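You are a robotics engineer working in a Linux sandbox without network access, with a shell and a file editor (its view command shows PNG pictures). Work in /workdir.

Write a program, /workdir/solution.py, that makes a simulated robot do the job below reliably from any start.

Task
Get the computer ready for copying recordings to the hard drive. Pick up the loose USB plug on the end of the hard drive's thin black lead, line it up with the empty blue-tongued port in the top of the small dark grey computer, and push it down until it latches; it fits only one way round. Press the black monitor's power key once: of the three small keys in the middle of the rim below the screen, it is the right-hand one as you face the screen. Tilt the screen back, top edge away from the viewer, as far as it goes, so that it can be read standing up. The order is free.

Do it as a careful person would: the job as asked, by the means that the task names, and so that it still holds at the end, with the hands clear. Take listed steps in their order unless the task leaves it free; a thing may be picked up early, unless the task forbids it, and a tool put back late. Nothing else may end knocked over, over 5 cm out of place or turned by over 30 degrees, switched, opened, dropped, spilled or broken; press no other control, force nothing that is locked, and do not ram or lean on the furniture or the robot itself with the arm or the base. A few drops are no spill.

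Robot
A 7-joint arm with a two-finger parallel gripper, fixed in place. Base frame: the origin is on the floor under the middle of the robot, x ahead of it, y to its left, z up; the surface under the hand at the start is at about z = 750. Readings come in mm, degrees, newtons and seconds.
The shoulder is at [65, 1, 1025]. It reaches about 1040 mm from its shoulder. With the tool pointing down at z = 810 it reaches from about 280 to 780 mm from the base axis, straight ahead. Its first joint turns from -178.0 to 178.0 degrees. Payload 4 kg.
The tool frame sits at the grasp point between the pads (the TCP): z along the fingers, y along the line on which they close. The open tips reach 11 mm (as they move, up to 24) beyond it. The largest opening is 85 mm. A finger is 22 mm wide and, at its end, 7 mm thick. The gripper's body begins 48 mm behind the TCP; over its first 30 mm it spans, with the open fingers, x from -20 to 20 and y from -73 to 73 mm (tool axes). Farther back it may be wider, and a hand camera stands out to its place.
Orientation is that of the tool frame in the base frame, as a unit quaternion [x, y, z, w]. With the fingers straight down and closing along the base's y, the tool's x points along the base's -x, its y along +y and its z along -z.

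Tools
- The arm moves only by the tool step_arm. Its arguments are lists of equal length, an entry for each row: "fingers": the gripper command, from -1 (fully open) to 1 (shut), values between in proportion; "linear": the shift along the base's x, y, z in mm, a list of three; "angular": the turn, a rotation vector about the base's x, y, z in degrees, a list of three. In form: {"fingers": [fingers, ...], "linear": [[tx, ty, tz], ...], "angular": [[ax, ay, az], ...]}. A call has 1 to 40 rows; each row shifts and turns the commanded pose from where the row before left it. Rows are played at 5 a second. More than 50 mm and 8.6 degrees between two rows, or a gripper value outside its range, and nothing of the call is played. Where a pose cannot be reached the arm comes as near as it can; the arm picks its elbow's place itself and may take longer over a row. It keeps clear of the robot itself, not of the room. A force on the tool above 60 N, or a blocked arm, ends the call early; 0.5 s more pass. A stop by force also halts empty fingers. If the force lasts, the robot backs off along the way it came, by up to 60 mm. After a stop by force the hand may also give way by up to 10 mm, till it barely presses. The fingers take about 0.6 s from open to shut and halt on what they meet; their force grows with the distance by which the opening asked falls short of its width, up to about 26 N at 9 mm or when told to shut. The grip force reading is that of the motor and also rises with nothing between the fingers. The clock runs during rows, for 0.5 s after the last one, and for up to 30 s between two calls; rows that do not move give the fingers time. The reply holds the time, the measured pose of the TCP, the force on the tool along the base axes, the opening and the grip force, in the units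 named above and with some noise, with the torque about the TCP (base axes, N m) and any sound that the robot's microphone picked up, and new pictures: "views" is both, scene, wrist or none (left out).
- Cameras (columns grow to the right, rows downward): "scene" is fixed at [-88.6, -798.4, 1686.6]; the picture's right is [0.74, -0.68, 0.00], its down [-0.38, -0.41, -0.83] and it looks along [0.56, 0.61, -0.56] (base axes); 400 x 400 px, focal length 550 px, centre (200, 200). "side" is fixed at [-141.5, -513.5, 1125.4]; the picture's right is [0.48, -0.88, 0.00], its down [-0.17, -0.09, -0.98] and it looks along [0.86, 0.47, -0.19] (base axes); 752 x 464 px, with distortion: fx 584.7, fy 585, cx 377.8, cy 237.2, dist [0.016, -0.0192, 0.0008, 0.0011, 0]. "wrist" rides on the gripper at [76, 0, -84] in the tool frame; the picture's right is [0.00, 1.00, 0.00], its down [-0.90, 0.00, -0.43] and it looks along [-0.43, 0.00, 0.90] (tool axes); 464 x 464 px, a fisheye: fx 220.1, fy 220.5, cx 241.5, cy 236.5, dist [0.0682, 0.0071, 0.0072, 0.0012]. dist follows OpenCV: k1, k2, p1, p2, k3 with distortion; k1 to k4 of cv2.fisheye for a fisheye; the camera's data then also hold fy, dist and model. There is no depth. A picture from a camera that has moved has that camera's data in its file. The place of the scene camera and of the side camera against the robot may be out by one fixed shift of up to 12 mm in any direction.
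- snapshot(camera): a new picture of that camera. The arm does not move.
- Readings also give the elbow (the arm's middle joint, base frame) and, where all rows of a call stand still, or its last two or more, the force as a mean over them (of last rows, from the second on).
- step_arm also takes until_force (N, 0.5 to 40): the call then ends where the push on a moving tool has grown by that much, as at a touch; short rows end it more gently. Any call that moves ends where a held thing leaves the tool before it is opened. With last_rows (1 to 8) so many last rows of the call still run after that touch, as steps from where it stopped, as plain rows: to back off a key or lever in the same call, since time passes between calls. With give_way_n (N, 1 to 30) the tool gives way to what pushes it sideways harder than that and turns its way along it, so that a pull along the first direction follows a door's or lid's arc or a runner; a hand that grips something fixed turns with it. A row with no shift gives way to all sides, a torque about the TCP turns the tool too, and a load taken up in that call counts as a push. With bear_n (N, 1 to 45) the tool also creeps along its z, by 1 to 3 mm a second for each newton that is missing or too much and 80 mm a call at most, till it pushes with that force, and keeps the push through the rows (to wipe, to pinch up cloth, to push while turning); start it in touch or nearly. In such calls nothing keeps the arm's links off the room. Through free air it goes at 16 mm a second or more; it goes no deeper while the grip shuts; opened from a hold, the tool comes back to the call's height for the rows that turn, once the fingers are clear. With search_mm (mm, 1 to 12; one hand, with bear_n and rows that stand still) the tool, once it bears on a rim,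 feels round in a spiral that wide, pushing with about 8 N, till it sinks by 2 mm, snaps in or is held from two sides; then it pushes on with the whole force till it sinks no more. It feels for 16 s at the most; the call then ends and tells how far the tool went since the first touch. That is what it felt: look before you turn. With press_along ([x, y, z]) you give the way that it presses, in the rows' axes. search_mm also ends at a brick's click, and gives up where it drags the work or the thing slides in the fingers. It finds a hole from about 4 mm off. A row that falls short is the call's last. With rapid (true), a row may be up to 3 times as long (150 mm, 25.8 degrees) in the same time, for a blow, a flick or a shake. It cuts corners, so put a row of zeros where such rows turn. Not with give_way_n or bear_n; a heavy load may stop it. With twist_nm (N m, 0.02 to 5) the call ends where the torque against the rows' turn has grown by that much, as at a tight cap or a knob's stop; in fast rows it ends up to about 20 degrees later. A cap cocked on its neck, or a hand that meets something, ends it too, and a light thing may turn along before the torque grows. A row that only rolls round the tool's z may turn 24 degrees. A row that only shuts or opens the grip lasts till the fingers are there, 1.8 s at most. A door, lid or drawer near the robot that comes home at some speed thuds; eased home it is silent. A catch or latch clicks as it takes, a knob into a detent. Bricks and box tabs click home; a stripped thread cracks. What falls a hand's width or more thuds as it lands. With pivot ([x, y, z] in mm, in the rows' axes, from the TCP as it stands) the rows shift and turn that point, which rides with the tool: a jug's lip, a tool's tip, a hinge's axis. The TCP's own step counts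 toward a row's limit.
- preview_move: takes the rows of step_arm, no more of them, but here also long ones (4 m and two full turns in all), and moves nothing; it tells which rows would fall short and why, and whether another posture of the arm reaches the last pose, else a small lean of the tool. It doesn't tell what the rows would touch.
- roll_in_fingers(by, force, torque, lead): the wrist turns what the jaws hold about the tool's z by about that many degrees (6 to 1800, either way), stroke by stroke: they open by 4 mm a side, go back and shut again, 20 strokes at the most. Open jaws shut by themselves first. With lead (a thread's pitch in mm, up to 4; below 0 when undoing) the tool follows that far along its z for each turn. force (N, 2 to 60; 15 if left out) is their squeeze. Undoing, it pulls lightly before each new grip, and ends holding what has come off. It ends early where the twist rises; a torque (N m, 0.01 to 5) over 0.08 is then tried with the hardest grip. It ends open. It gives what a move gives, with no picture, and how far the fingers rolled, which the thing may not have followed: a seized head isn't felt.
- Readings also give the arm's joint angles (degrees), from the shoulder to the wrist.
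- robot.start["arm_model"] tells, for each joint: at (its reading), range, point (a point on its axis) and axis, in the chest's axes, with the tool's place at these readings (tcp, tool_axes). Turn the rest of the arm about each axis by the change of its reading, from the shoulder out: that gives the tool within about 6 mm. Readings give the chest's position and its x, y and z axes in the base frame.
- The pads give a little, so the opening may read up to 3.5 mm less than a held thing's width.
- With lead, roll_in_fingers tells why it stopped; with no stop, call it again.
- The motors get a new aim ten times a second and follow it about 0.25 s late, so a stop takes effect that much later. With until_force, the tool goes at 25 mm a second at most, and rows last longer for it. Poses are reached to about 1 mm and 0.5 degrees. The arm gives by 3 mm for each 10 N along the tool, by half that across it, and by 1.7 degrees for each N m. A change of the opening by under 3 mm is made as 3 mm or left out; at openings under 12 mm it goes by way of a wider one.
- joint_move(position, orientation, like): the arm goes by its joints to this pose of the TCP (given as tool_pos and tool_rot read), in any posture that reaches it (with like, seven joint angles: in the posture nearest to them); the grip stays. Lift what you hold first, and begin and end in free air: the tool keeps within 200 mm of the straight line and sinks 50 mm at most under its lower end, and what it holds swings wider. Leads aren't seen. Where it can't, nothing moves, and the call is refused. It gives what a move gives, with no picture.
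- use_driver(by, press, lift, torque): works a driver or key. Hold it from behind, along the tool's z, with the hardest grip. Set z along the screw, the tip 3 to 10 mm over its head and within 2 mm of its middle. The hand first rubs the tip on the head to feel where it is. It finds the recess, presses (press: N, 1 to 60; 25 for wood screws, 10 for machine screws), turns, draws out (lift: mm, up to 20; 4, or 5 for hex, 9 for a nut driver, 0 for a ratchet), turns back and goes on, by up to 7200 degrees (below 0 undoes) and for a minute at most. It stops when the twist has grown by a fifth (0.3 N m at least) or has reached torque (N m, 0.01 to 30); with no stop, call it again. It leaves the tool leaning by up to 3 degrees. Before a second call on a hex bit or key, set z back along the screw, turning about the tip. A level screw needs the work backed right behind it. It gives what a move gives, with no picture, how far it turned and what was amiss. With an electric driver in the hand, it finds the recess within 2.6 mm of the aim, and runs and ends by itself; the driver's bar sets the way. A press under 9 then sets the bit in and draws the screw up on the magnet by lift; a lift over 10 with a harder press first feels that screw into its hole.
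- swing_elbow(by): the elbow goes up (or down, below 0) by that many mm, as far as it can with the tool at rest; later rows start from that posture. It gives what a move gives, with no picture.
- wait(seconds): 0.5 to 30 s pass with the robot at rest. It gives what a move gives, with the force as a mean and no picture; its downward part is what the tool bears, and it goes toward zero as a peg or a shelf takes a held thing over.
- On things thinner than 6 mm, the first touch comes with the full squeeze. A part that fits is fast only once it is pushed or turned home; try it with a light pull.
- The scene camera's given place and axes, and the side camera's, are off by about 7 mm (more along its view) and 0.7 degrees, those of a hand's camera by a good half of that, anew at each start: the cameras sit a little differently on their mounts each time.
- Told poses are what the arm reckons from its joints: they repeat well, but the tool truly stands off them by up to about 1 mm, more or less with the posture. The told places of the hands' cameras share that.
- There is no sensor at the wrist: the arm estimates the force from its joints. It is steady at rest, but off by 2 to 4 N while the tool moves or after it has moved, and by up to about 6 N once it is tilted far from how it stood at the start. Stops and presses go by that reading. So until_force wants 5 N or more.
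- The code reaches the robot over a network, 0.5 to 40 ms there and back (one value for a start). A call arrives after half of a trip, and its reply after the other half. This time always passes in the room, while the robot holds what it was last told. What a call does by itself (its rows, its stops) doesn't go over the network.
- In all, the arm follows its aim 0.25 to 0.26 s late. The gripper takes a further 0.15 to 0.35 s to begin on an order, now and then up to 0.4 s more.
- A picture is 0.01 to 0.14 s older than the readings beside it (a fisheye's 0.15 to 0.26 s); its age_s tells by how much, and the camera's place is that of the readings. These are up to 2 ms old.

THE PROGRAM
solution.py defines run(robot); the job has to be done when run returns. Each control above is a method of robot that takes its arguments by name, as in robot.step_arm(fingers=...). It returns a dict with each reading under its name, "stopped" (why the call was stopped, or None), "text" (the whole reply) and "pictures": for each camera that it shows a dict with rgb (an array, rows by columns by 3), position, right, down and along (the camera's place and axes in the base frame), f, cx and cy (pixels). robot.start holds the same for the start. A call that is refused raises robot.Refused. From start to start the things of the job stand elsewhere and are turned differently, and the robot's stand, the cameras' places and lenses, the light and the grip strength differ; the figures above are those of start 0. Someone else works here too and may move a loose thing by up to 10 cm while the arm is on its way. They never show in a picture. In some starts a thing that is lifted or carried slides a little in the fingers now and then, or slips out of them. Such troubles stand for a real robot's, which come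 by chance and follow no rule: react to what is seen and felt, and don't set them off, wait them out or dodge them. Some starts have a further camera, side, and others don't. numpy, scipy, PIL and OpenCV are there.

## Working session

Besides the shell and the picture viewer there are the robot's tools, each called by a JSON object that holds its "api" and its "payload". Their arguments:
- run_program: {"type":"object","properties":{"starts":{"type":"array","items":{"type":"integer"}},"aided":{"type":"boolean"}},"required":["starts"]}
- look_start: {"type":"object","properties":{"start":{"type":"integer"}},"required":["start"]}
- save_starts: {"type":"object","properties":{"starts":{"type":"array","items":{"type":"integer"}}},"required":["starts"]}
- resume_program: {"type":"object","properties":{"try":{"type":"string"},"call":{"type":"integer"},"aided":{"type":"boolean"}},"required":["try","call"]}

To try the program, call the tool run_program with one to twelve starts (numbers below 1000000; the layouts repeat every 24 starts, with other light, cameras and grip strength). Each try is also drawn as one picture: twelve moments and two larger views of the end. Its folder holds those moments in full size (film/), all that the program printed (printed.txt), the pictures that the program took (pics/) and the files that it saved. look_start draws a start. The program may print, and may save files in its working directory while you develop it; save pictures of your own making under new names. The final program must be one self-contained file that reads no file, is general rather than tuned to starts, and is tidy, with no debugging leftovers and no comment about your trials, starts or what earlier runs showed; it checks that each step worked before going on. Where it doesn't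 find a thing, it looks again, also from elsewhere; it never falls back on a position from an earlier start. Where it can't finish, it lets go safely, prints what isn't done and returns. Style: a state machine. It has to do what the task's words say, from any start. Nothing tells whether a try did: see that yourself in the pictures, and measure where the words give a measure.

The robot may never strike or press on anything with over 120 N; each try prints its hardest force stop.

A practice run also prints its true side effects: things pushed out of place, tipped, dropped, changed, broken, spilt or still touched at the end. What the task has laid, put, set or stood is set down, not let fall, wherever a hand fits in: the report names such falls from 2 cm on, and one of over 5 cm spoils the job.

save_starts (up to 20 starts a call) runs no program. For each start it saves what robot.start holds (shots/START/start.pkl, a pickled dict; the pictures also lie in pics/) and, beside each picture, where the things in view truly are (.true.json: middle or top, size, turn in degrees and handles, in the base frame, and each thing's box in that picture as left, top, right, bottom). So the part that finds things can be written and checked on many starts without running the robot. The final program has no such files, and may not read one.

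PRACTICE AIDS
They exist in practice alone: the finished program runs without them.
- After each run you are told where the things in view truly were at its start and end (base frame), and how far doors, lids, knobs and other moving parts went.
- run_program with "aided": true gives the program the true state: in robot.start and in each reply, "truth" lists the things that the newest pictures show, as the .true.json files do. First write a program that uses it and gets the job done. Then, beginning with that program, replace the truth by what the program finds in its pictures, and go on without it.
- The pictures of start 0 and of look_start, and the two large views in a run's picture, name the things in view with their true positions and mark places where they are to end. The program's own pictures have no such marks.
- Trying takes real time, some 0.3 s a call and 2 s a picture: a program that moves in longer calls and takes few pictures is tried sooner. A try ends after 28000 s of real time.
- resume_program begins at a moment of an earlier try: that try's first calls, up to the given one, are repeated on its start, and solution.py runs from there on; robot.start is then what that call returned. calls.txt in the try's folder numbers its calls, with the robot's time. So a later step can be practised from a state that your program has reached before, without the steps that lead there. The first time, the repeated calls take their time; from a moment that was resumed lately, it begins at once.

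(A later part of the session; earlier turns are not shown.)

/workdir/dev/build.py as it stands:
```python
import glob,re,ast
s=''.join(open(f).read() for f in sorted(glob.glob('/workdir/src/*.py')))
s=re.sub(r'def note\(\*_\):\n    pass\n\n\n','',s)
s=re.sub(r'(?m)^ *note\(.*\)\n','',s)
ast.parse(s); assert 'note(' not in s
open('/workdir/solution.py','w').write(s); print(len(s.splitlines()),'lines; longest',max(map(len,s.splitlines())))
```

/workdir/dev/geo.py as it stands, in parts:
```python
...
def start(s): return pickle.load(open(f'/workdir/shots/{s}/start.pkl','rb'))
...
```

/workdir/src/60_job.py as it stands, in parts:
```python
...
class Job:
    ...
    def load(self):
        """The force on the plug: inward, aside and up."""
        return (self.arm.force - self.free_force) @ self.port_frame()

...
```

```bash
cd /workdir && cat src/20_arm.py
```

```text
# ---------------------------------------------------------------- the arm and its camera

class Trouble(Exception):
    """A step did not work out as it should."""


class Unreachable(Trouble):
    """There is no free way to a pose; the arm has not moved."""


class Unseen(Trouble):
    """A thing does not show clearly enough."""


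# The hand camera's nominal mount, and four holes in the open fingers' links (tool frame).
MOUNT = np.array([76.0, 0.0, -84.0])
MOUNT_AXES = turn([0, 1, 0], -25.5) @ np.array([[0, -1, 0], [1, 0, 0], [0, 0, 1.0]])
LINK_HOLES = np.array([[18, -29.95, -54], [18, -24.2, -60.65], [18, 29.95, -54], [18, 24.2, -60.65]])


def mounting(error):
    """The camera's place and axes in the tool frame, given its shift (mm) and turn (degrees)."""
    return MOUNT + error[:3], MOUNT_AXES @ Rotation.from_rotvec(np.radians(error[3:])).as_matrix()


def mount_error(picture):
    """How far the camera sits off its nominal mount, from where it sees the holes."""
    def holes(error, shifts=0):
        return View(picture, np.zeros(3), np.eye(3), mounting(error)).project(LINK_HOLES - shifts)

    grey = np.log(picture["rgb"].astype(np.float32).mean(2) + 8)
    dark = blur(grey, 4.5) - blur(grey, 1.8)
    across = np.arange(-14, 14.1, 0.7)
    uv = holes(np.zeros(6), (corners(across, across, np.arange(-24, 24.1, 1.5)) @ MOUNT_AXES.T)[:, None])
    depth = ndimage.map_coordinates(dark, [uv[..., 1], uv[..., 0]], order=1)
    seen = []
    for u, v in np.rint(uv[(np.minimum(depth, 0.15).sum(1) + depth.min(1)).argmax()]).astype(int):
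        row, col = np.unravel_index(dark[v - 4:v + 5, u - 4:u + 5].argmax(), (9, 9))
        u, v = u + col - 4, v + row - 4
        seen.append([u + summit(dark[v, u - 1:u + 2]), v + summit(dark[v - 1:v + 2, u])])
    return least_squares(lambda e: np.r_[(holes(e) - seen).ravel() / 0.4, e[3:] / 0.25], np.zeros(6)).x


def summit(three):
    """Where the parabola through three neighbouring values peaks, counted from the middle one."""
    a, b, c = three
    return float(np.clip(0.5 * (a - c) / min(a - 2 * b + c, -1e-9), -1, 1))


class Arm:
    """Moves to absolute poses and keeps the latest readings."""

    def __init__(self, robot):
        self.robot, self.reply, self.fingers = robot, robot.start, -1.0
        self.mount, self.heard = mounting(np.zeros(6)), ""
        self.planner = Planner(robot.start)
        self.aim = self.position, self.axes

    @property
    def position(self):
        return np.array(self.reply["tool_pos"], float)

    @property
    def axes(self):
        return Rotation.from_quat(self.reply["tool_rot"]).as_matrix()

    @property
    def joints(self):
        return np.array(self.reply["joint angles"], float)

    @property
    def force(self):
        return np.array(self.reply["contact_force"], float)

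    @property
    def opening(self):
        return self.reply["opening"]

    def rows(self, linear, angular, **options):
        self.reply = self.robot.step_arm(
            fingers=[self.fingers] * len(linear), linear=np.asarray(linear).tolist(),
            angular=np.asarray(angular).tolist(), **options)
        self.heard += "".join(line for line in self.reply["text"].splitlines() if line.startswith("heard"))
        position, axes = self.aim
        for spin in Rotation.from_rotvec(np.radians(angular)).as_matrix():
            axes = spin @ axes
        self.aim = position + np.sum(linear, 0), axes
        if self.reply["stopped"] or "bear_n" in options or np.linalg.norm(self.aim[0] - self.position) > 8:
            self.aim = self.position, self.axes
        return self.reply["stopped"]

    def hold(self, count, **options):
        return self.rows(np.zeros((count, 3)), np.zeros((count, 3)), **options)

    def move(self, position=None, axes=None, step=35.0, **options):
        """A straight move; returns why it was stopped, or None."""
        self.aim = (self.aim[0] + self.position) / 2, self.axes
        shift = np.zeros(3) if position is None else position - self.aim[0]
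        spin = np.zeros(3) if axes is None else np.degrees(
            Rotation.from_matrix(axes @ self.aim[1].T).as_rotvec())
        count = int(max(np.linalg.norm(shift) / step, np.linalg.norm(spin) / 6)) + 1
        for done in range(0, count, 40):
            n = min(40, count - done)
            if self.rows([shift / count] * n, [spin / count] * n, **options):
                break
        return self.reply["stopped"]

    def go(self, position, axes=None, step=35.0):
        """A move through free air that has to arrive."""
        for _ in range(3):
            if self.move(position, axes, step):
                raise Trouble(self.reply["stopped"])
            if np.linalg.norm(position - self.position) < 1.5:
                return
            self.aim = self.position, self.axes
        if np.linalg.norm(position - self.position) > 5:
            raise Trouble("a pose is out of reach")

    def follow(self, route, position, axes):
        """Goes by the joints along a list of postures, the last of which reaches the given pose."""
        stops = []
        for a, b in zip(route, route[1:]):
            stops += list(np.linspace(a, b, int(np.abs(b - a).max() / 60) + 2)[1:])
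        for joints in stops:
            place, turned = (position, axes) if joints is stops[-1] else self.planner.forward(joints)[:2]
            self.reply = self.robot.joint_move(
                position=place.tolist(), like=joints.tolist(),
                orientation=Rotation.from_matrix(turned).as_quat().tolist())
            self.aim = self.position, self.axes
            if self.reply["stopped"] or np.linalg.norm(self.force) > 25:
                raise Trouble("the arm has met something on its way")

    def travel(self, position, axes, room=10, direct=False):
        """Goes to a pose on a way that keeps clear of the known obstacles; if `direct`, without swinging out."""
        for goal in self.planner.postures(position, axes, self.joints, room):
            route = direct and self.planner.beeline(self.joints, goal) or self.planner.route(self.joints, goal)
            if route:
                with contextlib.suppress(self.robot.Refused):
                    return self.follow(route, position, axes)
        raise Unreachable("no free way to a pose")

    def grip(self, opening, count=5):
        self.fingers = 1 - 2 * opening / 85
        return self.hold(count)

    def look(self):
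        self.hold(3, views="wrist")
        return View(self.reply["pictures"]["wrist"], self.position, self.axes, self.mount)
```

```bash
cd /workdir && cat dev/mont.py | head -30; python3 - <<'E'
import cv2, numpy as np
r='runs/113_start97029/'
ims=[cv2.imread(r+'film/00_0s.png'),cv2.imread(r+'film/01_27s.png'),cv2.imread(r+'pics/000_wrist.png'),cv2.imread(r+'pics/004_wrist.png'),cv2.imread(r+'pics/006_wrist.png'),cv2.imread(r+'pics/009_wrist.png'),cv2.imread(r+'pics/011_wrist.png'),cv2.imread(r+'pics/000_side.png')]
ims=[cv2.resize(i,(400,400)) for i in ims]
cv2.imwrite('view/m.png',np.vstack([np.hstack(ims[:4]),np.hstack(ims[4:])]))
E
for k in 000 004 006 009 011; do python3 -c "
import json;j=json.load(open('/workdir/runs/113_start97029/pics/${k}_wrist.json'));print([round(x) for x in j['position']], j['along'])"; done
```

```text
import sys, cv2, numpy as np
def mont(ims, cols, out, scale=1.0, labels=None):
    ims=[cv2.resize(i,None,fx=scale,fy=scale,interpolation=cv2.INTER_CUBIC if scale>1 else cv2.INTER_AREA) for i in ims]
    h=max(i.shape[0] for i in ims); w=max(i.shape[1] for i in ims)
    rows=(len(ims)+cols-1)//cols
    M=np.zeros((rows*h,cols*w,3),np.uint8)
    for k,i in enumerate(ims):
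        if i.ndim==2: i=cv2.cvtColor(i,cv2.COLOR_GRAY2BGR)
        i=i.copy()
        if labels: cv2.putText(i,str(labels[k]),(3,14),0,0.5,(0,255,255),1)
        M[k//cols*h:k//cols*h+i.shape[0],k%cols*w:k%cols*w+i.shape[1]]=i
    cv2.imwrite(out,M)
def gamma(im,g=0.6):
    return (255*(im/255.)**g).astype(np.uint8)
if __name__=='__main__':
    for cam in ['scene','wrist','side']:
        for j in range(2):
            ss=range(12*j,12*j+12)
            mont([cv2.imread(f'shots/{s}/pics/000_{cam}.png') for s in ss],4 if cam!='side' else 3,f'view/{cam}{j}.png',1.0 if cam!='side' else 0.8,list(ss))
[373, -305, 1179] [0.432, 0.0016, -0.9018]
[328, 411, 1350] [0.2603, 0.3254, -0.909]
[490, 191, 1350] [0.3852, 0.1515, -0.9103]
[519, -80, 1350] [0.4124, -0.0604, -0.9091]
[410, -329, 1350] [0.3255, -0.2563, -0.9102]
```

View /workdir/view/m.png

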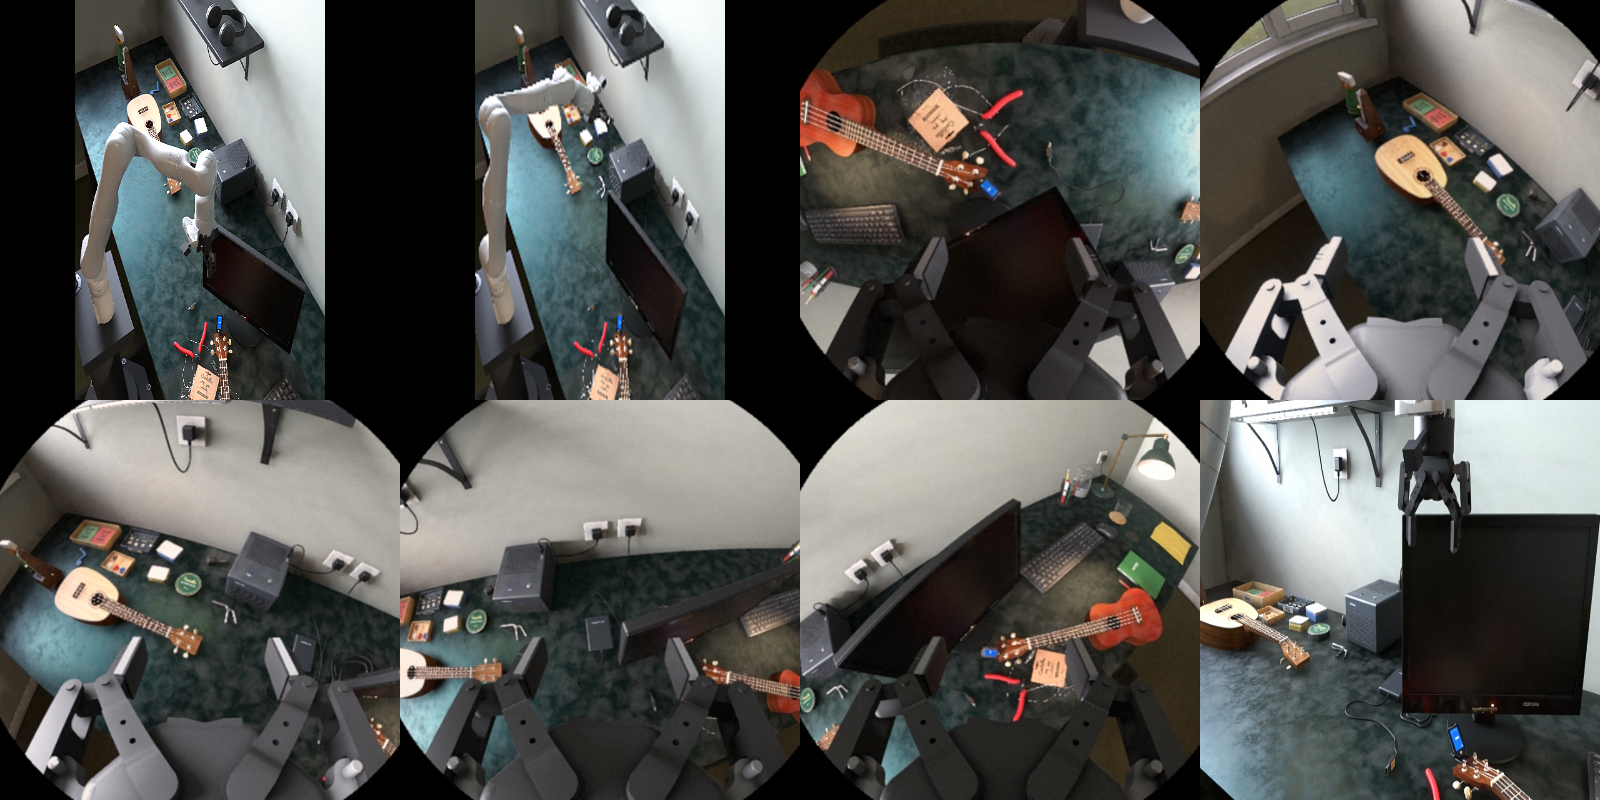

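```bash
cd /workdir; cat dev/peek2.py; grep -n "MONITOR_TOP\|^DESK" src/10_base.py src/30_tops.py | head; python3 - <<'E'
import pickle,glob,numpy as np
rows=[]
for p in glob.glob('/workdir/shots/*/start.pkl'):
    s=int(p.split('/')[-2]); d=pickle.load(open(p,'rb'))
    rows.append((s%24,s,d['tool_pos'],d['tool_rot'],d['joint angles']))
rows.sort()
import collections
by=collections.defaultdict(list)
for r in rows: by[r[0]].append(r)
for k,v in by.items():
    print(k,' | '.join(f"{r[1]}:{np.round(r[2]).astype(int).tolist()}" for r in v))
E
```

```text
def run(robot):
    s=robot.start
    print(s['tool_pos'],s['contact_force'],s['joint angles'],[l for l in s['text'].splitlines() if l.startswith('heard')])
src/10_base.py:12:DESK = 750.0
src/30_tops.py:5:MONITOR_TOP, MONITOR_SIZE = DESK + 365, (21.0, 446.0)
0 0:[376, -25, 1185] | 70008:[374, -38, 1169] | 70032:[187, -326, 1176] | 70056:[276, -256, 1164] | 70080:[509, 138, 1108]
1 1:[163, -339, 1131] | 70009:[358, -288, 1152] | 70033:[365, 91, 1165] | 70057:[324, -190, 1193] | 70081:[287, -244, 1144]
2 2:[447, 108, 1134] | 70010:[218, -306, 1116] | 70034:[445, -117, 1105] | 70058:[420, 69, 1157] | 70082:[239, -290, 1151]
3 3:[367, 86, 1143] | 70011:[369, -75, 1174] | 70035:[375, -35, 1196] | 70059:[460, -2, 1100] | 70083:[382, -256, 1143]
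4 4:[507, 202, 1110] | 70012:[259, -272, 1161] | 70036:[280, -251, 1195] | 70060:[452, 88, 1098] | 70084:[441, -132, 1102]
5 5:[433, 154, 1170] | 70013:[269, -263, 1131] | 70037:[369, -73, 1167] | 70061:[372, -53, 1158] | 70085:[455, -68, 1100]
6 6:[450, 92, 1115] | 70014:[374, -46, 1149] | 70038:[374, 48, 1199] | 70062:[278, -253, 1146] | 70086:[192, -323, 1192]
7 7:[185, -328, 1098] | 70015:[479, 160, 1122] | 70039:[402, -230, 1168] | 70063:[156, -343, 1199] | 70087:[361, -284, 1145]
8 8:[375, 28, 1172] | 70016:[374, 45, 1159] | 70040:[387, -248, 1180] | 70064:[415, 112, 1155] | 70088:[407, -235, 1156]
9 9:[342, -158, 1193] | 70017:[406, 108, 1142] | 70041:[294, -323, 1135] | 70065:[230, -298, 1118] | 70089:[287, -243, 1190]
10 10:[409, -171, 1150] | 70018:[248, -282, 1196] | 70042:[370, 67, 1133] | 70066:[511, 185, 1116] | 70090:[274, -347, 1127]
11 11:[426, 174, 1122] | 70019:[411, -102, 1142] | 70043:[200, -318, 1114] | 70067:[425, 176, 1184] | 70091:[372, 58, 1149]
12 12:[0, -376, 1125] | 70020:[120, -357, 1116] | 70044:[213, -310, 1180] | 70068:[-6, -376, 1118] | 70092:[358, -288, 1153]
13 13:[487, 240, 1115] | 70021:[400, 181, 1118] | 70045:[370, 73, 1201] | 70069:[390, -243, 1114] | 70093:[357, -289, 1150]
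14 14:[398, -148, 1147] | 70022:[440, -132, 1134] | 70046:[271, -261, 1166] | 70070:[417, 117, 1124] | 70094:[437, -174, 1078]
15 15:[457, -50, 1116] | 70023:[389, -244, 1143] | 70047:[429, -300, 1112] | 70071:[371, -59, 1162] | 70095:[274, -257, 1180]
16 16:[368, -80, 1196] | 70024:[166, -337, 1202] | 70048:[361, -103, 1188] | 70072:[374, 48, 1174] | 70096:[469, 33, 1118]
17 17:[453, -83, 1098] | 70001:[457, 65, 1101] | 70025:[232, -296, 1192] | 70049:[510, 188, 1098] | 70073:[376, 14, 1206] | 70097:[436, 145, 1132]
18 18:[362, 100, 1191] | 70002:[322, -195, 1192] | 70026:[422, 115, 1098] | 70050:[336, 169, 1185] | 70074:[367, 255, 1162] | 70098:[489, 237, 1118]
19 19:[374, -43, 1188] | 70003:[241, -289, 1115] | 70027:[458, -134, 1112] | 70051:[243, -343, 1101] | 70075:[376, 11, 1176] | 70099:[292, -237, 1186]
20 20:[235, -293, 1190] | 70004:[199, -320, 1174] | 70028:[374, 45, 1149] | 70052:[246, -284, 1172] | 70076:[256, -355, 1137] | 70100:[447, -109, 1115]
21 21:[488, 144, 1129] | 70005:[418, -62, 1131] | 70029:[220, -393, 1118] | 70053:[376, 11, 1160] | 70077:[225, -392, 1077]
22 22:[455, 50, 1122] | 70006:[427, 170, 1118] | 70030:[441, 93, 1124] | 70054:[368, -77, 1153] | 70078:[426, 186, 1111]
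23 23:[64, -371, 1104] | 70007:[14, -376, 1138] | 70031:[87, -366, 1184] | 70055:[396, -257, 1110] | 70079:[307, -342, 1103]
```

{"api": "save_starts", "payload": {"starts": [97029]}}

```text
shots/97029: start.pkl, pics/000_scene.true.json, pics/000_wrist.true.json, pics/000_side.true.json
```

```bash
cd /workdir && python3 - <<'E'
import pickle,json,numpy as np
d=pickle.load(open('shots/97029/start.pkl','rb'))
print(d['tool_pos'],d['tool_rot'],d['joint angles'],d['elbow'])
for c in ('scene','side'):
    for t in (lambda j: j if isinstance(j,list) else j.get('things',j))(json.load(open(f'shots/97029/pics/000_{c}.true.json'))): print(c,t)
E
cp dev/peek2.py solution.py
```

```text
[449.6, -305.1, 1098.2] [0.001, 1.0, 0.001, 0.001] [-23.4, 26.1, 26.2, 64.8, -11.4, 91.4, -133.1] [229.9, -80.0, 1401.1]
scene {'name': 'hard drive plug', 'centre': [442.0, -209.0, 757.0], 'size': [15.0, 8.0, 46.0], 'yaw': 33.0, 'tilt': 90, 'foot_top_z': [750.0, 765.0], 'box': [181, 303, 194, 312]}
scene {'name': 'small computer', 'centre': [905.0, 158.0, 815.0], 'size': [170.0, 220.0, 130.0], 'yaw': -95.0, 'tilt': 0, 'foot_top_z': [750.0, 880.0], 'box': [220, 138, 289, 206]}
scene {'name': 'monitor power key', 'centre': [621.0, -398.0, 820.0], 'moves': 'slides', 'axis': [0.86, 0.51, 0.0], 'now': -0.0, 'shut_open': [0.0, 1.0]}
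scene {'name': 'monitor screen', 'centre': [636.0, -384.0, 962.0], 'moves': 'turns', 'axis': [0.51, -0.86, 0.0], 'pivot': [660.0, -370.0, 920.0], 'now': 0.0, 'shut_open': [-15.0, 4.0], 'box': [204, 223, 371, 355]}
scene {'name': 'tuner display', 'centre': [516.0, -345.0, 800.0], 'moves': 'turns', 'axis': [0.11, 0.22, 0.97], 'pivot': [508.0, -364.0, 791.0], 'now': -0.0, 'shut_open': [-150.0, 150.0], 'box': [225, 313, 238, 334]}
scene {'name': 'tuner power button', 'centre': [500.0, -362.0, 795.0], 'moves': 'slides', 'axis': [0.45, 0.06, -0.89], 'now': -0.0, 'shut_open': [0.0, 1.0]}
scene {'name': 'monitor dimmer key', 'centre': [599.0, -362.0, 820.0], 'moves': 'slides', 'axis': [0.86, 0.51, 0.0], 'now': -0.0, 'shut_open': [0.0, 1.0]}
scene {'name': 'monitor brighter key', 'centre': [610.0, -380.0, 820.0], 'moves': 'slides', 'axis': [0.86, 0.51, 0.0], 'now': -0.0, 'shut_open': [0.0, 1.0]}
scene {'name': 'clip tuner', 'centre': [513.0, -354.0, 774.0], 'size': [18.0, 44.0, 16.0], 'yaw': -26.0, 'tilt': 0, 'foot_top_z': [766.0, 782.0]}
scene {'name': 'mahogany ukulele g string tuning peg', 'centre': [445.0, -398.0, 776.0], 'handles': [[445.0, -399.0, 776.0]], 'moves': 'turns', 'axis': [-0.9, 0.44, 0.0], 'pivot': [483.0, -417.0, 776.0], 'now': -0.0, 'shut_open': [0.0, 360.0]}
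scene {'name': 'mahogany ukulele c string tuning peg', 'centre': [460.0, -368.0, 768.0], 'handles': [[460.0, -368.0, 768.0]], 'moves': 'turns', 'axis': [-0.9, 0.44, 0.0], 'pivot': [498.0, -387.0, 767.0], 'now': -0.0, 'shut_open': [0.0, 360.0]}
scene {'name': 'pliers handle', 'centre': [433.0, -328.0, 758.0], 'moves': 'turns', 'axis': [0.0, 0.01, 1.0], 'pivot': [381.0, -363.0, 762.0], 'now': -0.0, 'shut_open': [0.0, 62.0], 'box': [191, 322, 211, 363]}
scene {'name': 'medium white string offcut', 'centre': [422.0, -347.0, 752.0], 'corners': [[455.0, -395.0, 753.0], [383.0, -303.0, 752.0], [383.0, -303.0, 752.0], [455.0, -395.0, 753.0]], 'top_z': 754.0}
scene {'name': 'mahogany ukulele a string tuning peg', 'centre': [521.0, -436.0, 776.0], 'handles': [[521.0, -436.0, 776.0]], 'moves': 'turns', 'axis': [0.9, -0.44, 0.0], 'pivot': [483.0, -417.0, 776.0], 'now': -0.0, 'shut_open': [0.0, 360.0]}
scene {'name': 'nail clipper lever', 'centre': [437.0, -443.0, 768.0], 'moves': 'turns', 'axis': [-0.99, -0.17, 0.0], 'pivot': [440.0, -457.0, 761.0], 'now': -0.0, 'shut_open': [0.0, 28.0], 'box': [220, 360, 231, 375]}
scene {'name': 'side cutting pliers', 'centre': [353.0, -329.0, 757.0], 'size': [106.0, 92.0, 14.0], 'yaw': -90.0, 'tilt': 0, 'foot_top_z': [750.0, 765.0], 'box': [158, 342, 202, 359]}
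side {'name': 'hard drive plug', 'centre': [442.0, -209.0, 757.0], 'size': [15.0, 8.0, 46.0], 'yaw': 33.0, 'tilt': 90, 'foot_top_z': [750.0, 765.0], 'box': [350, 411, 370, 435]}
side {'name': 'small computer', 'centre': [905.0, 158.0, 815.0], 'size': [170.0, 220.0, 130.0], 'yaw': -95.0, 'tilt': 0, 'foot_top_z': [750.0, 880.0], 'box': [273, 208, 379, 295]}
side {'name': 'monitor power key', 'centre': [621.0, -398.0, 820.0], 'moves': 'slides', 'axis': [0.86, 0.51, 0.0], 'now': -0.0, 'shut_open': [0.0, 1.0], 'box': [542, 356, 559, 361]}
side {'name': 'monitor screen', 'centre': [636.0, -384.0, 962.0], 'moves': 'turns', 'axis': [0.51, -0.86, 0.0], 'pivot': [660.0, -370.0, 920.0], 'now': 0.0, 'shut_open': [-15.0, 4.0], 'box': [379, 131, 753, 366]}
side {'name': 'tuner display', 'centre': [516.0, -345.0, 800.0], 'moves': 'turns', 'axis': [0.11, 0.22, 0.97], 'pivot': [508.0, -364.0, 791.0], 'now': -0.0, 'shut_open': [-150.0, 150.0], 'box': [464, 375, 502, 418]}
side {'name': 'tuner power button', 'centre': [500.0, -362.0, 795.0], 'moves': 'slides', 'axis': [0.45, 0.06, -0.89], 'now': -0.0, 'shut_open': [0.0, 1.0], 'box': [489, 406, 494, 411]}
side {'name': 'monitor dimmer key', 'centre': [599.0, -362.0, 820.0], 'moves': 'slides', 'axis': [0.86, 0.51, 0.0], 'now': -0.0, 'shut_open': [0.0, 1.0], 'box': [511, 356, 526, 360]}
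side {'name': 'monitor brighter key', 'centre': [610.0, -380.0, 820.0], 'moves': 'slides', 'axis': [0.86, 0.51, 0.0], 'now': -0.0, 'shut_open': [0.0, 1.0], 'box': [526, 356, 542, 361]}
side {'name': 'clip tuner', 'centre': [513.0, -354.0, 774.0], 'size': [18.0, 44.0, 16.0], 'yaw': -26.0, 'tilt': 0, 'foot_top_z': [766.0, 782.0], 'box': [471, 409, 505, 423]}
side {'name': 'mahogany ukulele g string tuning peg', 'centre': [445.0, -398.0, 776.0], 'handles': [[445.0, -399.0, 776.0]], 'moves': 'turns', 'axis': [-0.9, 0.44, 0.0], 'pivot': [483.0, -417.0, 776.0], 'now': -0.0, 'shut_open': [0.0, 360.0], 'box': [497, 448, 519, 465]}
side {'name': 'mahogany ukulele c string tuning peg', 'centre': [460.0, -368.0, 768.0], 'handles': [[460.0, -368.0, 768.0]], 'moves': 'turns', 'axis': [-0.9, 0.44, 0.0], 'pivot': [498.0, -387.0, 767.0], 'now': -0.0, 'shut_open': [0.0, 360.0], 'box': [475, 441, 495, 452]}
side {'name': 'pliers handle', 'centre': [433.0, -328.0, 758.0], 'moves': 'turns', 'axis': [0.0, 0.01, 1.0], 'pivot': [381.0, -363.0, 762.0], 'now': -0.0, 'shut_open': [0.0, 62.0], 'box': [424, 427, 458, 477]}
side {'name': 'medium white string offcut', 'centre': [422.0, -347.0, 752.0], 'corners': [[455.0, -395.0, 753.0], [383.0, -303.0, 752.0], [383.0, -303.0, 752.0], [455.0, -395.0, 753.0]], 'top_z': 754.0, 'box': [401, 465, 503, 477]}
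side {'name': 'mahogany ukulele a string tuning peg', 'centre': [521.0, -436.0, 776.0], 'handles': [[521.0, -436.0, 776.0]], 'moves': 'turns', 'axis': [0.9, -0.44, 0.0], 'pivot': [483.0, -417.0, 776.0], 'now': -0.0, 'shut_open': [0.0, 360.0]}
side {'name': 'nail clipper lever', 'centre': [437.0, -443.0, 768.0], 'moves': 'turns', 'axis': [-0.99, -0.17, 0.0], 'pivot': [440.0, -457.0, 761.0], 'now': -0.0, 'shut_open': [0.0, 28.0], 'box': [520, 465, 541, 477]}
side {'name': 'side cutting pliers', 'centre': [353.0, -329.0, 757.0], 'size': [106.0, 92.0, 14.0], 'yaw': -90.0, 'tilt': 0, 'foot_top_z': [750.0, 765.0]}
```

{"api": "resume_program", "payload": {"try": "113_start97029", "call": 1, "aided": true}}

```text
start 97029: the program ran to its end; ended at 4 s after 0 calls; force stops 0; side effects: none; picture: runs/115_start97029/film.png
truly, at the start (base frame, mm): hard drive plug middle [442.0, -209.0, 757.0], turned 33.0 degrees; small computer middle [905.0, 158.0, 815.0], turned -95.0 degrees; monitor power key middle [621.0, -398.0, 820.0], slid to -0.0 (shut 0.0, open 1.0); monitor screen middle [636.0, -384.0, 962.0], turned to 0.0 degrees (shut -15.0, open 4.0); tuner display middle [516.0, -345.0, 800.0], turned to -0.0 degrees (shut -150.0, open 150.0); tuner power button middle [500.0, -362.0, 795.0], slid to -0.0 (shut 0.0, open 1.0); monitor dimmer key middle [599.0, -362.0, 820.0], slid to -0.0 (shut 0.0, open 1.0); monitor brighter key middle [610.0, -380.0, 820.0], slid to -0.0 (shut 0.0, open 1.0); clip tuner middle [513.0, -354.0, 774.0], turned -26.0 degrees; mahogany ukulele g string tuning peg middle [445.0, -398.0, 776.0], turned to -0.0 degrees (shut 0.0, open 360.0); mahogany ukulele c string tuning peg middle [460.0, -368.0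, 768.0], turned to -0.0 degrees (shut 0.0, open 360.0); pliers handle middle [433.0, -328.0, 758.0], turned to -0.0 degrees (shut 0.0, open 62.0); medium white string offcut middle [422.0, -347.0, 752.0]; mahogany ukulele a string tuning peg middle [521.0, -436.0, 776.0], turned to -0.0 degrees (shut 0.0, open 360.0); nail clipper lever middle [437.0, -443.0, 768.0], turned to -0.0 degrees (shut 0.0, open 28.0); side cutting pliers middle [353.0, -329.0, 757.0], turned -90.0 degrees
truly, at the end (base frame, mm): hard drive plug middle [442.0, -209.0, 757.0], turned 33.0 degrees; small computer middle [905.0, 158.0, 815.0], turned -95.0 degrees; monitor power key middle [605.0, -348.0, 822.0], slid to -0.0 (shut 0.0, open 1.0); monitor screen middle [630.0, -336.0, 963.0], turned to -2.2 degrees (shut -15.0, open 4.0); hard drive lead middle [540.0, -77.0, 753.0]; headphones middle [905.0, 250.0, 1377.0], turned -90.0 degrees; external hard drive middle [690.0, -75.0, 758.0], turned -90.0 degrees
truly, parts that move: monitor power key slides from 0 (shut) to 1 (open) mm: -0 at the start, -0 to -0 on the way, -0 at the end; monitor screen turns from -15 (shut) to 4 (open) degrees: 0 at the start, -2.2 to 0 on the way, -2.2 at the end; tuner display turns from -150 (shut) to 150 (open) degrees: -0 at the start, -0 to -0 on the way, -0 at the end; tuner power button slides from 0 (shut) to 1 (open) mm: -0 at the start, -0 to -0 on the way, -0 at the end; monitor dimmer key slides from 0 (shut) to 1 (open) mm: -0 at the start, -0 to -0 on the way, -0 at the end; monitor brighter key slides from 0 (shut) to 1 (open) mm: -0 at the start, -0 to -0 on the way, -0 at the end; mahogany ukulele g string tuning peg turns from 0 (shut) to 360 (open) degrees: -0 at the start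, -0 to -0 on the way, -0 at the end; mahogany ukulele c string tuning peg turns from 0 (shut) to 360 (open) degrees: -0 at the start, -0 to -0 on the way, -0 at the end
[568.3, 59.0, 1152.0] [0.3, -0.3, -0.2] [15.5, 9.9, 8.8, 80.8, 1.4, 65.8, -75.3] []
```

```bash
cd /workdir && python3 dev/build.py; cat dev/tl.py; python3 dev/tl.py $(ls runs | grep -E '^(109|111|110)_') 2>&1 | cut -c1-260; cat src/00_doc.py; cat dev/build.py
```

```text
1239 lines; longest 120
import sys,glob,re,numpy as np
for r in sys.argv[1:]:
  for d in sorted(glob.glob(f'/workdir/runs/{r}*')):
    try: L=open(d+'/log.txt').read()
    except: continue
    if '== push_screen' not in L: continue
    L=L.split('== push_screen')[-1].split('==')[0]
    R=np.array([[float(x) for x in re.findall(r'-?\d+\.\d+',l)[:7]] for l in L.split('\n') if ' step_ ' in l])
    k=[i for i in range(1,len(R)-6) if np.allclose(np.diff(R[i:i+6,0]),1.5,atol=0.12)][0]
    k=k-1 if abs(R[k,0]-R[k-1,0]-1.5)<0.12 else k
    R=R[k-1:,1:]; u=R[8,:2]-R[0,:2]; u/=np.linalg.norm(u); g=(R[:,:2]-R[0,:2])@u-20; f=(R[0,3:5]-R[:,3:5])@u
    e=int(np.argmax(np.diff(g)<-4))+1
    print(d.split('start')[1].rjust(5),'plateau %.1f sd %.1f |'%(np.median(f[(g>30)&(g<48)&(np.arange(len(g))<e)]),np.std(f[(g>30)&(g<48)&(np.arange(len(g))<e)])),' '.join('%.1f:%.1f'%(a,b) for a,b in zip(g[:e],f[:e]) if a>46.5))
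48245 plateau 8.7 sd 0.2 | 48.0:8.8 50.1:8.7 53.0:7.8 54.9:7.2 57.7:6.3 58.1:8.9
70001 plateau 6.7 sd 0.3 | 48.0:6.6 49.8:6.8 52.1:6.7 54.4:6.4 56.4:7.0 58.7:6.1 59.5:7.8
70044 plateau 9.8 sd 0.2 | 47.0:10.0 49.2:9.4 51.6:9.3 53.6:8.8 56.5:8.5 58.5:8.6 58.7:12.4
70058 plateau 8.5 sd 0.6 | 47.2:8.4 49.2:7.5 51.0:8.0 53.4:7.7 55.9:6.7 57.8:7.0 58.8:9.0
70059 plateau 8.5 sd 0.7 | 47.8:9.7 50.2:9.4 52.5:9.4 53.8:9.3 56.2:9.0 58.2:9.2 58.8:12.7
70061 plateau 8.5 sd 0.7 | 48.3:7.7 50.6:8.5 52.9:7.5 55.0:7.2 57.2:6.5 58.8:7.3 59.3:9.1
70087 plateau 8.1 sd 0.4 | 46.7:8.1 48.9:8.1 50.7:7.8 53.4:7.3 55.4:7.2 57.7:7.7 58.2:8.4
  237 plateau 7.3 sd 0.2 | 47.4:7.1 49.8:6.7 52.3:7.3 54.5:7.1 56.9:7.5 57.3:10.0
48245 plateau 8.5 sd 0.4 | 46.7:7.7 49.0:8.1 50.7:8.0 52.9:8.6 54.8:8.1 58.1:8.1 58.6:10.6
70001 plateau 8.4 sd 0.1 | 47.4:8.3 49.1:7.8 51.6:6.8 53.7:6.4 56.5:7.4 57.7:7.2 58.7:9.1
  242 plateau 8.7 sd 0.4 | 48.2:8.0 51.2:7.4 52.6:7.8 54.9:6.8 57.3:6.7 58.3:8.3
  261 plateau 9.7 sd 0.5 | 47.2:9.3 48.7:9.5 51.0:8.2 54.0:7.6 55.9:7.2 57.7:7.0 59.1:8.9 59.4:11.2
  262 plateau 8.1 sd 0.9 | 47.3:6.3 49.9:7.6 51.8:6.6 53.9:7.0 55.9:6.7 57.6:6.1 58.1:8.8
  288 plateau 9.9 sd 0.8 | 47.6:9.9 49.6:9.2 52.1:10.5 53.7:9.2 56.0:8.7 58.3:9.0 59.0:10.9
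  289 plateau 10.3 sd 1.3 | 46.9:9.5 49.3:8.7 51.5:8.6 53.4:7.9 56.1:8.2 57.9:7.7 59.1:9.0 59.4:13.5
  292 plateau 8.6 sd 0.6 | 48.6:8.0 50.5:8.1 52.8:7.9 54.9:7.5 57.0:7.4 58.8:7.0 59.9:9.0
"""Plugs the hard drive into the computer, presses the monitor's power key and tilts the screen back.

Everything is found with the hand camera. The plug is first laid on a bare spot and gripped anew, so that it
points down when the hand reaches out to the port; the last millimetres to the port are felt, not seen.
Lengths are in mm, angles in degrees and forces in N.
"""
import glob,re,ast
s=''.join(open(f).read() for f in sorted(glob.glob('/workdir/src/*.py')))
s=re.sub(r'def note\(\*_\):\n    pass\n\n\n','',s)
s=re.sub(r'(?m)^ *note\(.*\)\n','',s)
ast.parse(s); assert 'note(' not in s
open('/workdir/solution.py','w').write(s); print(len(s.splitlines()),'lines; longest',max(map(len,s.splitlines())))
```

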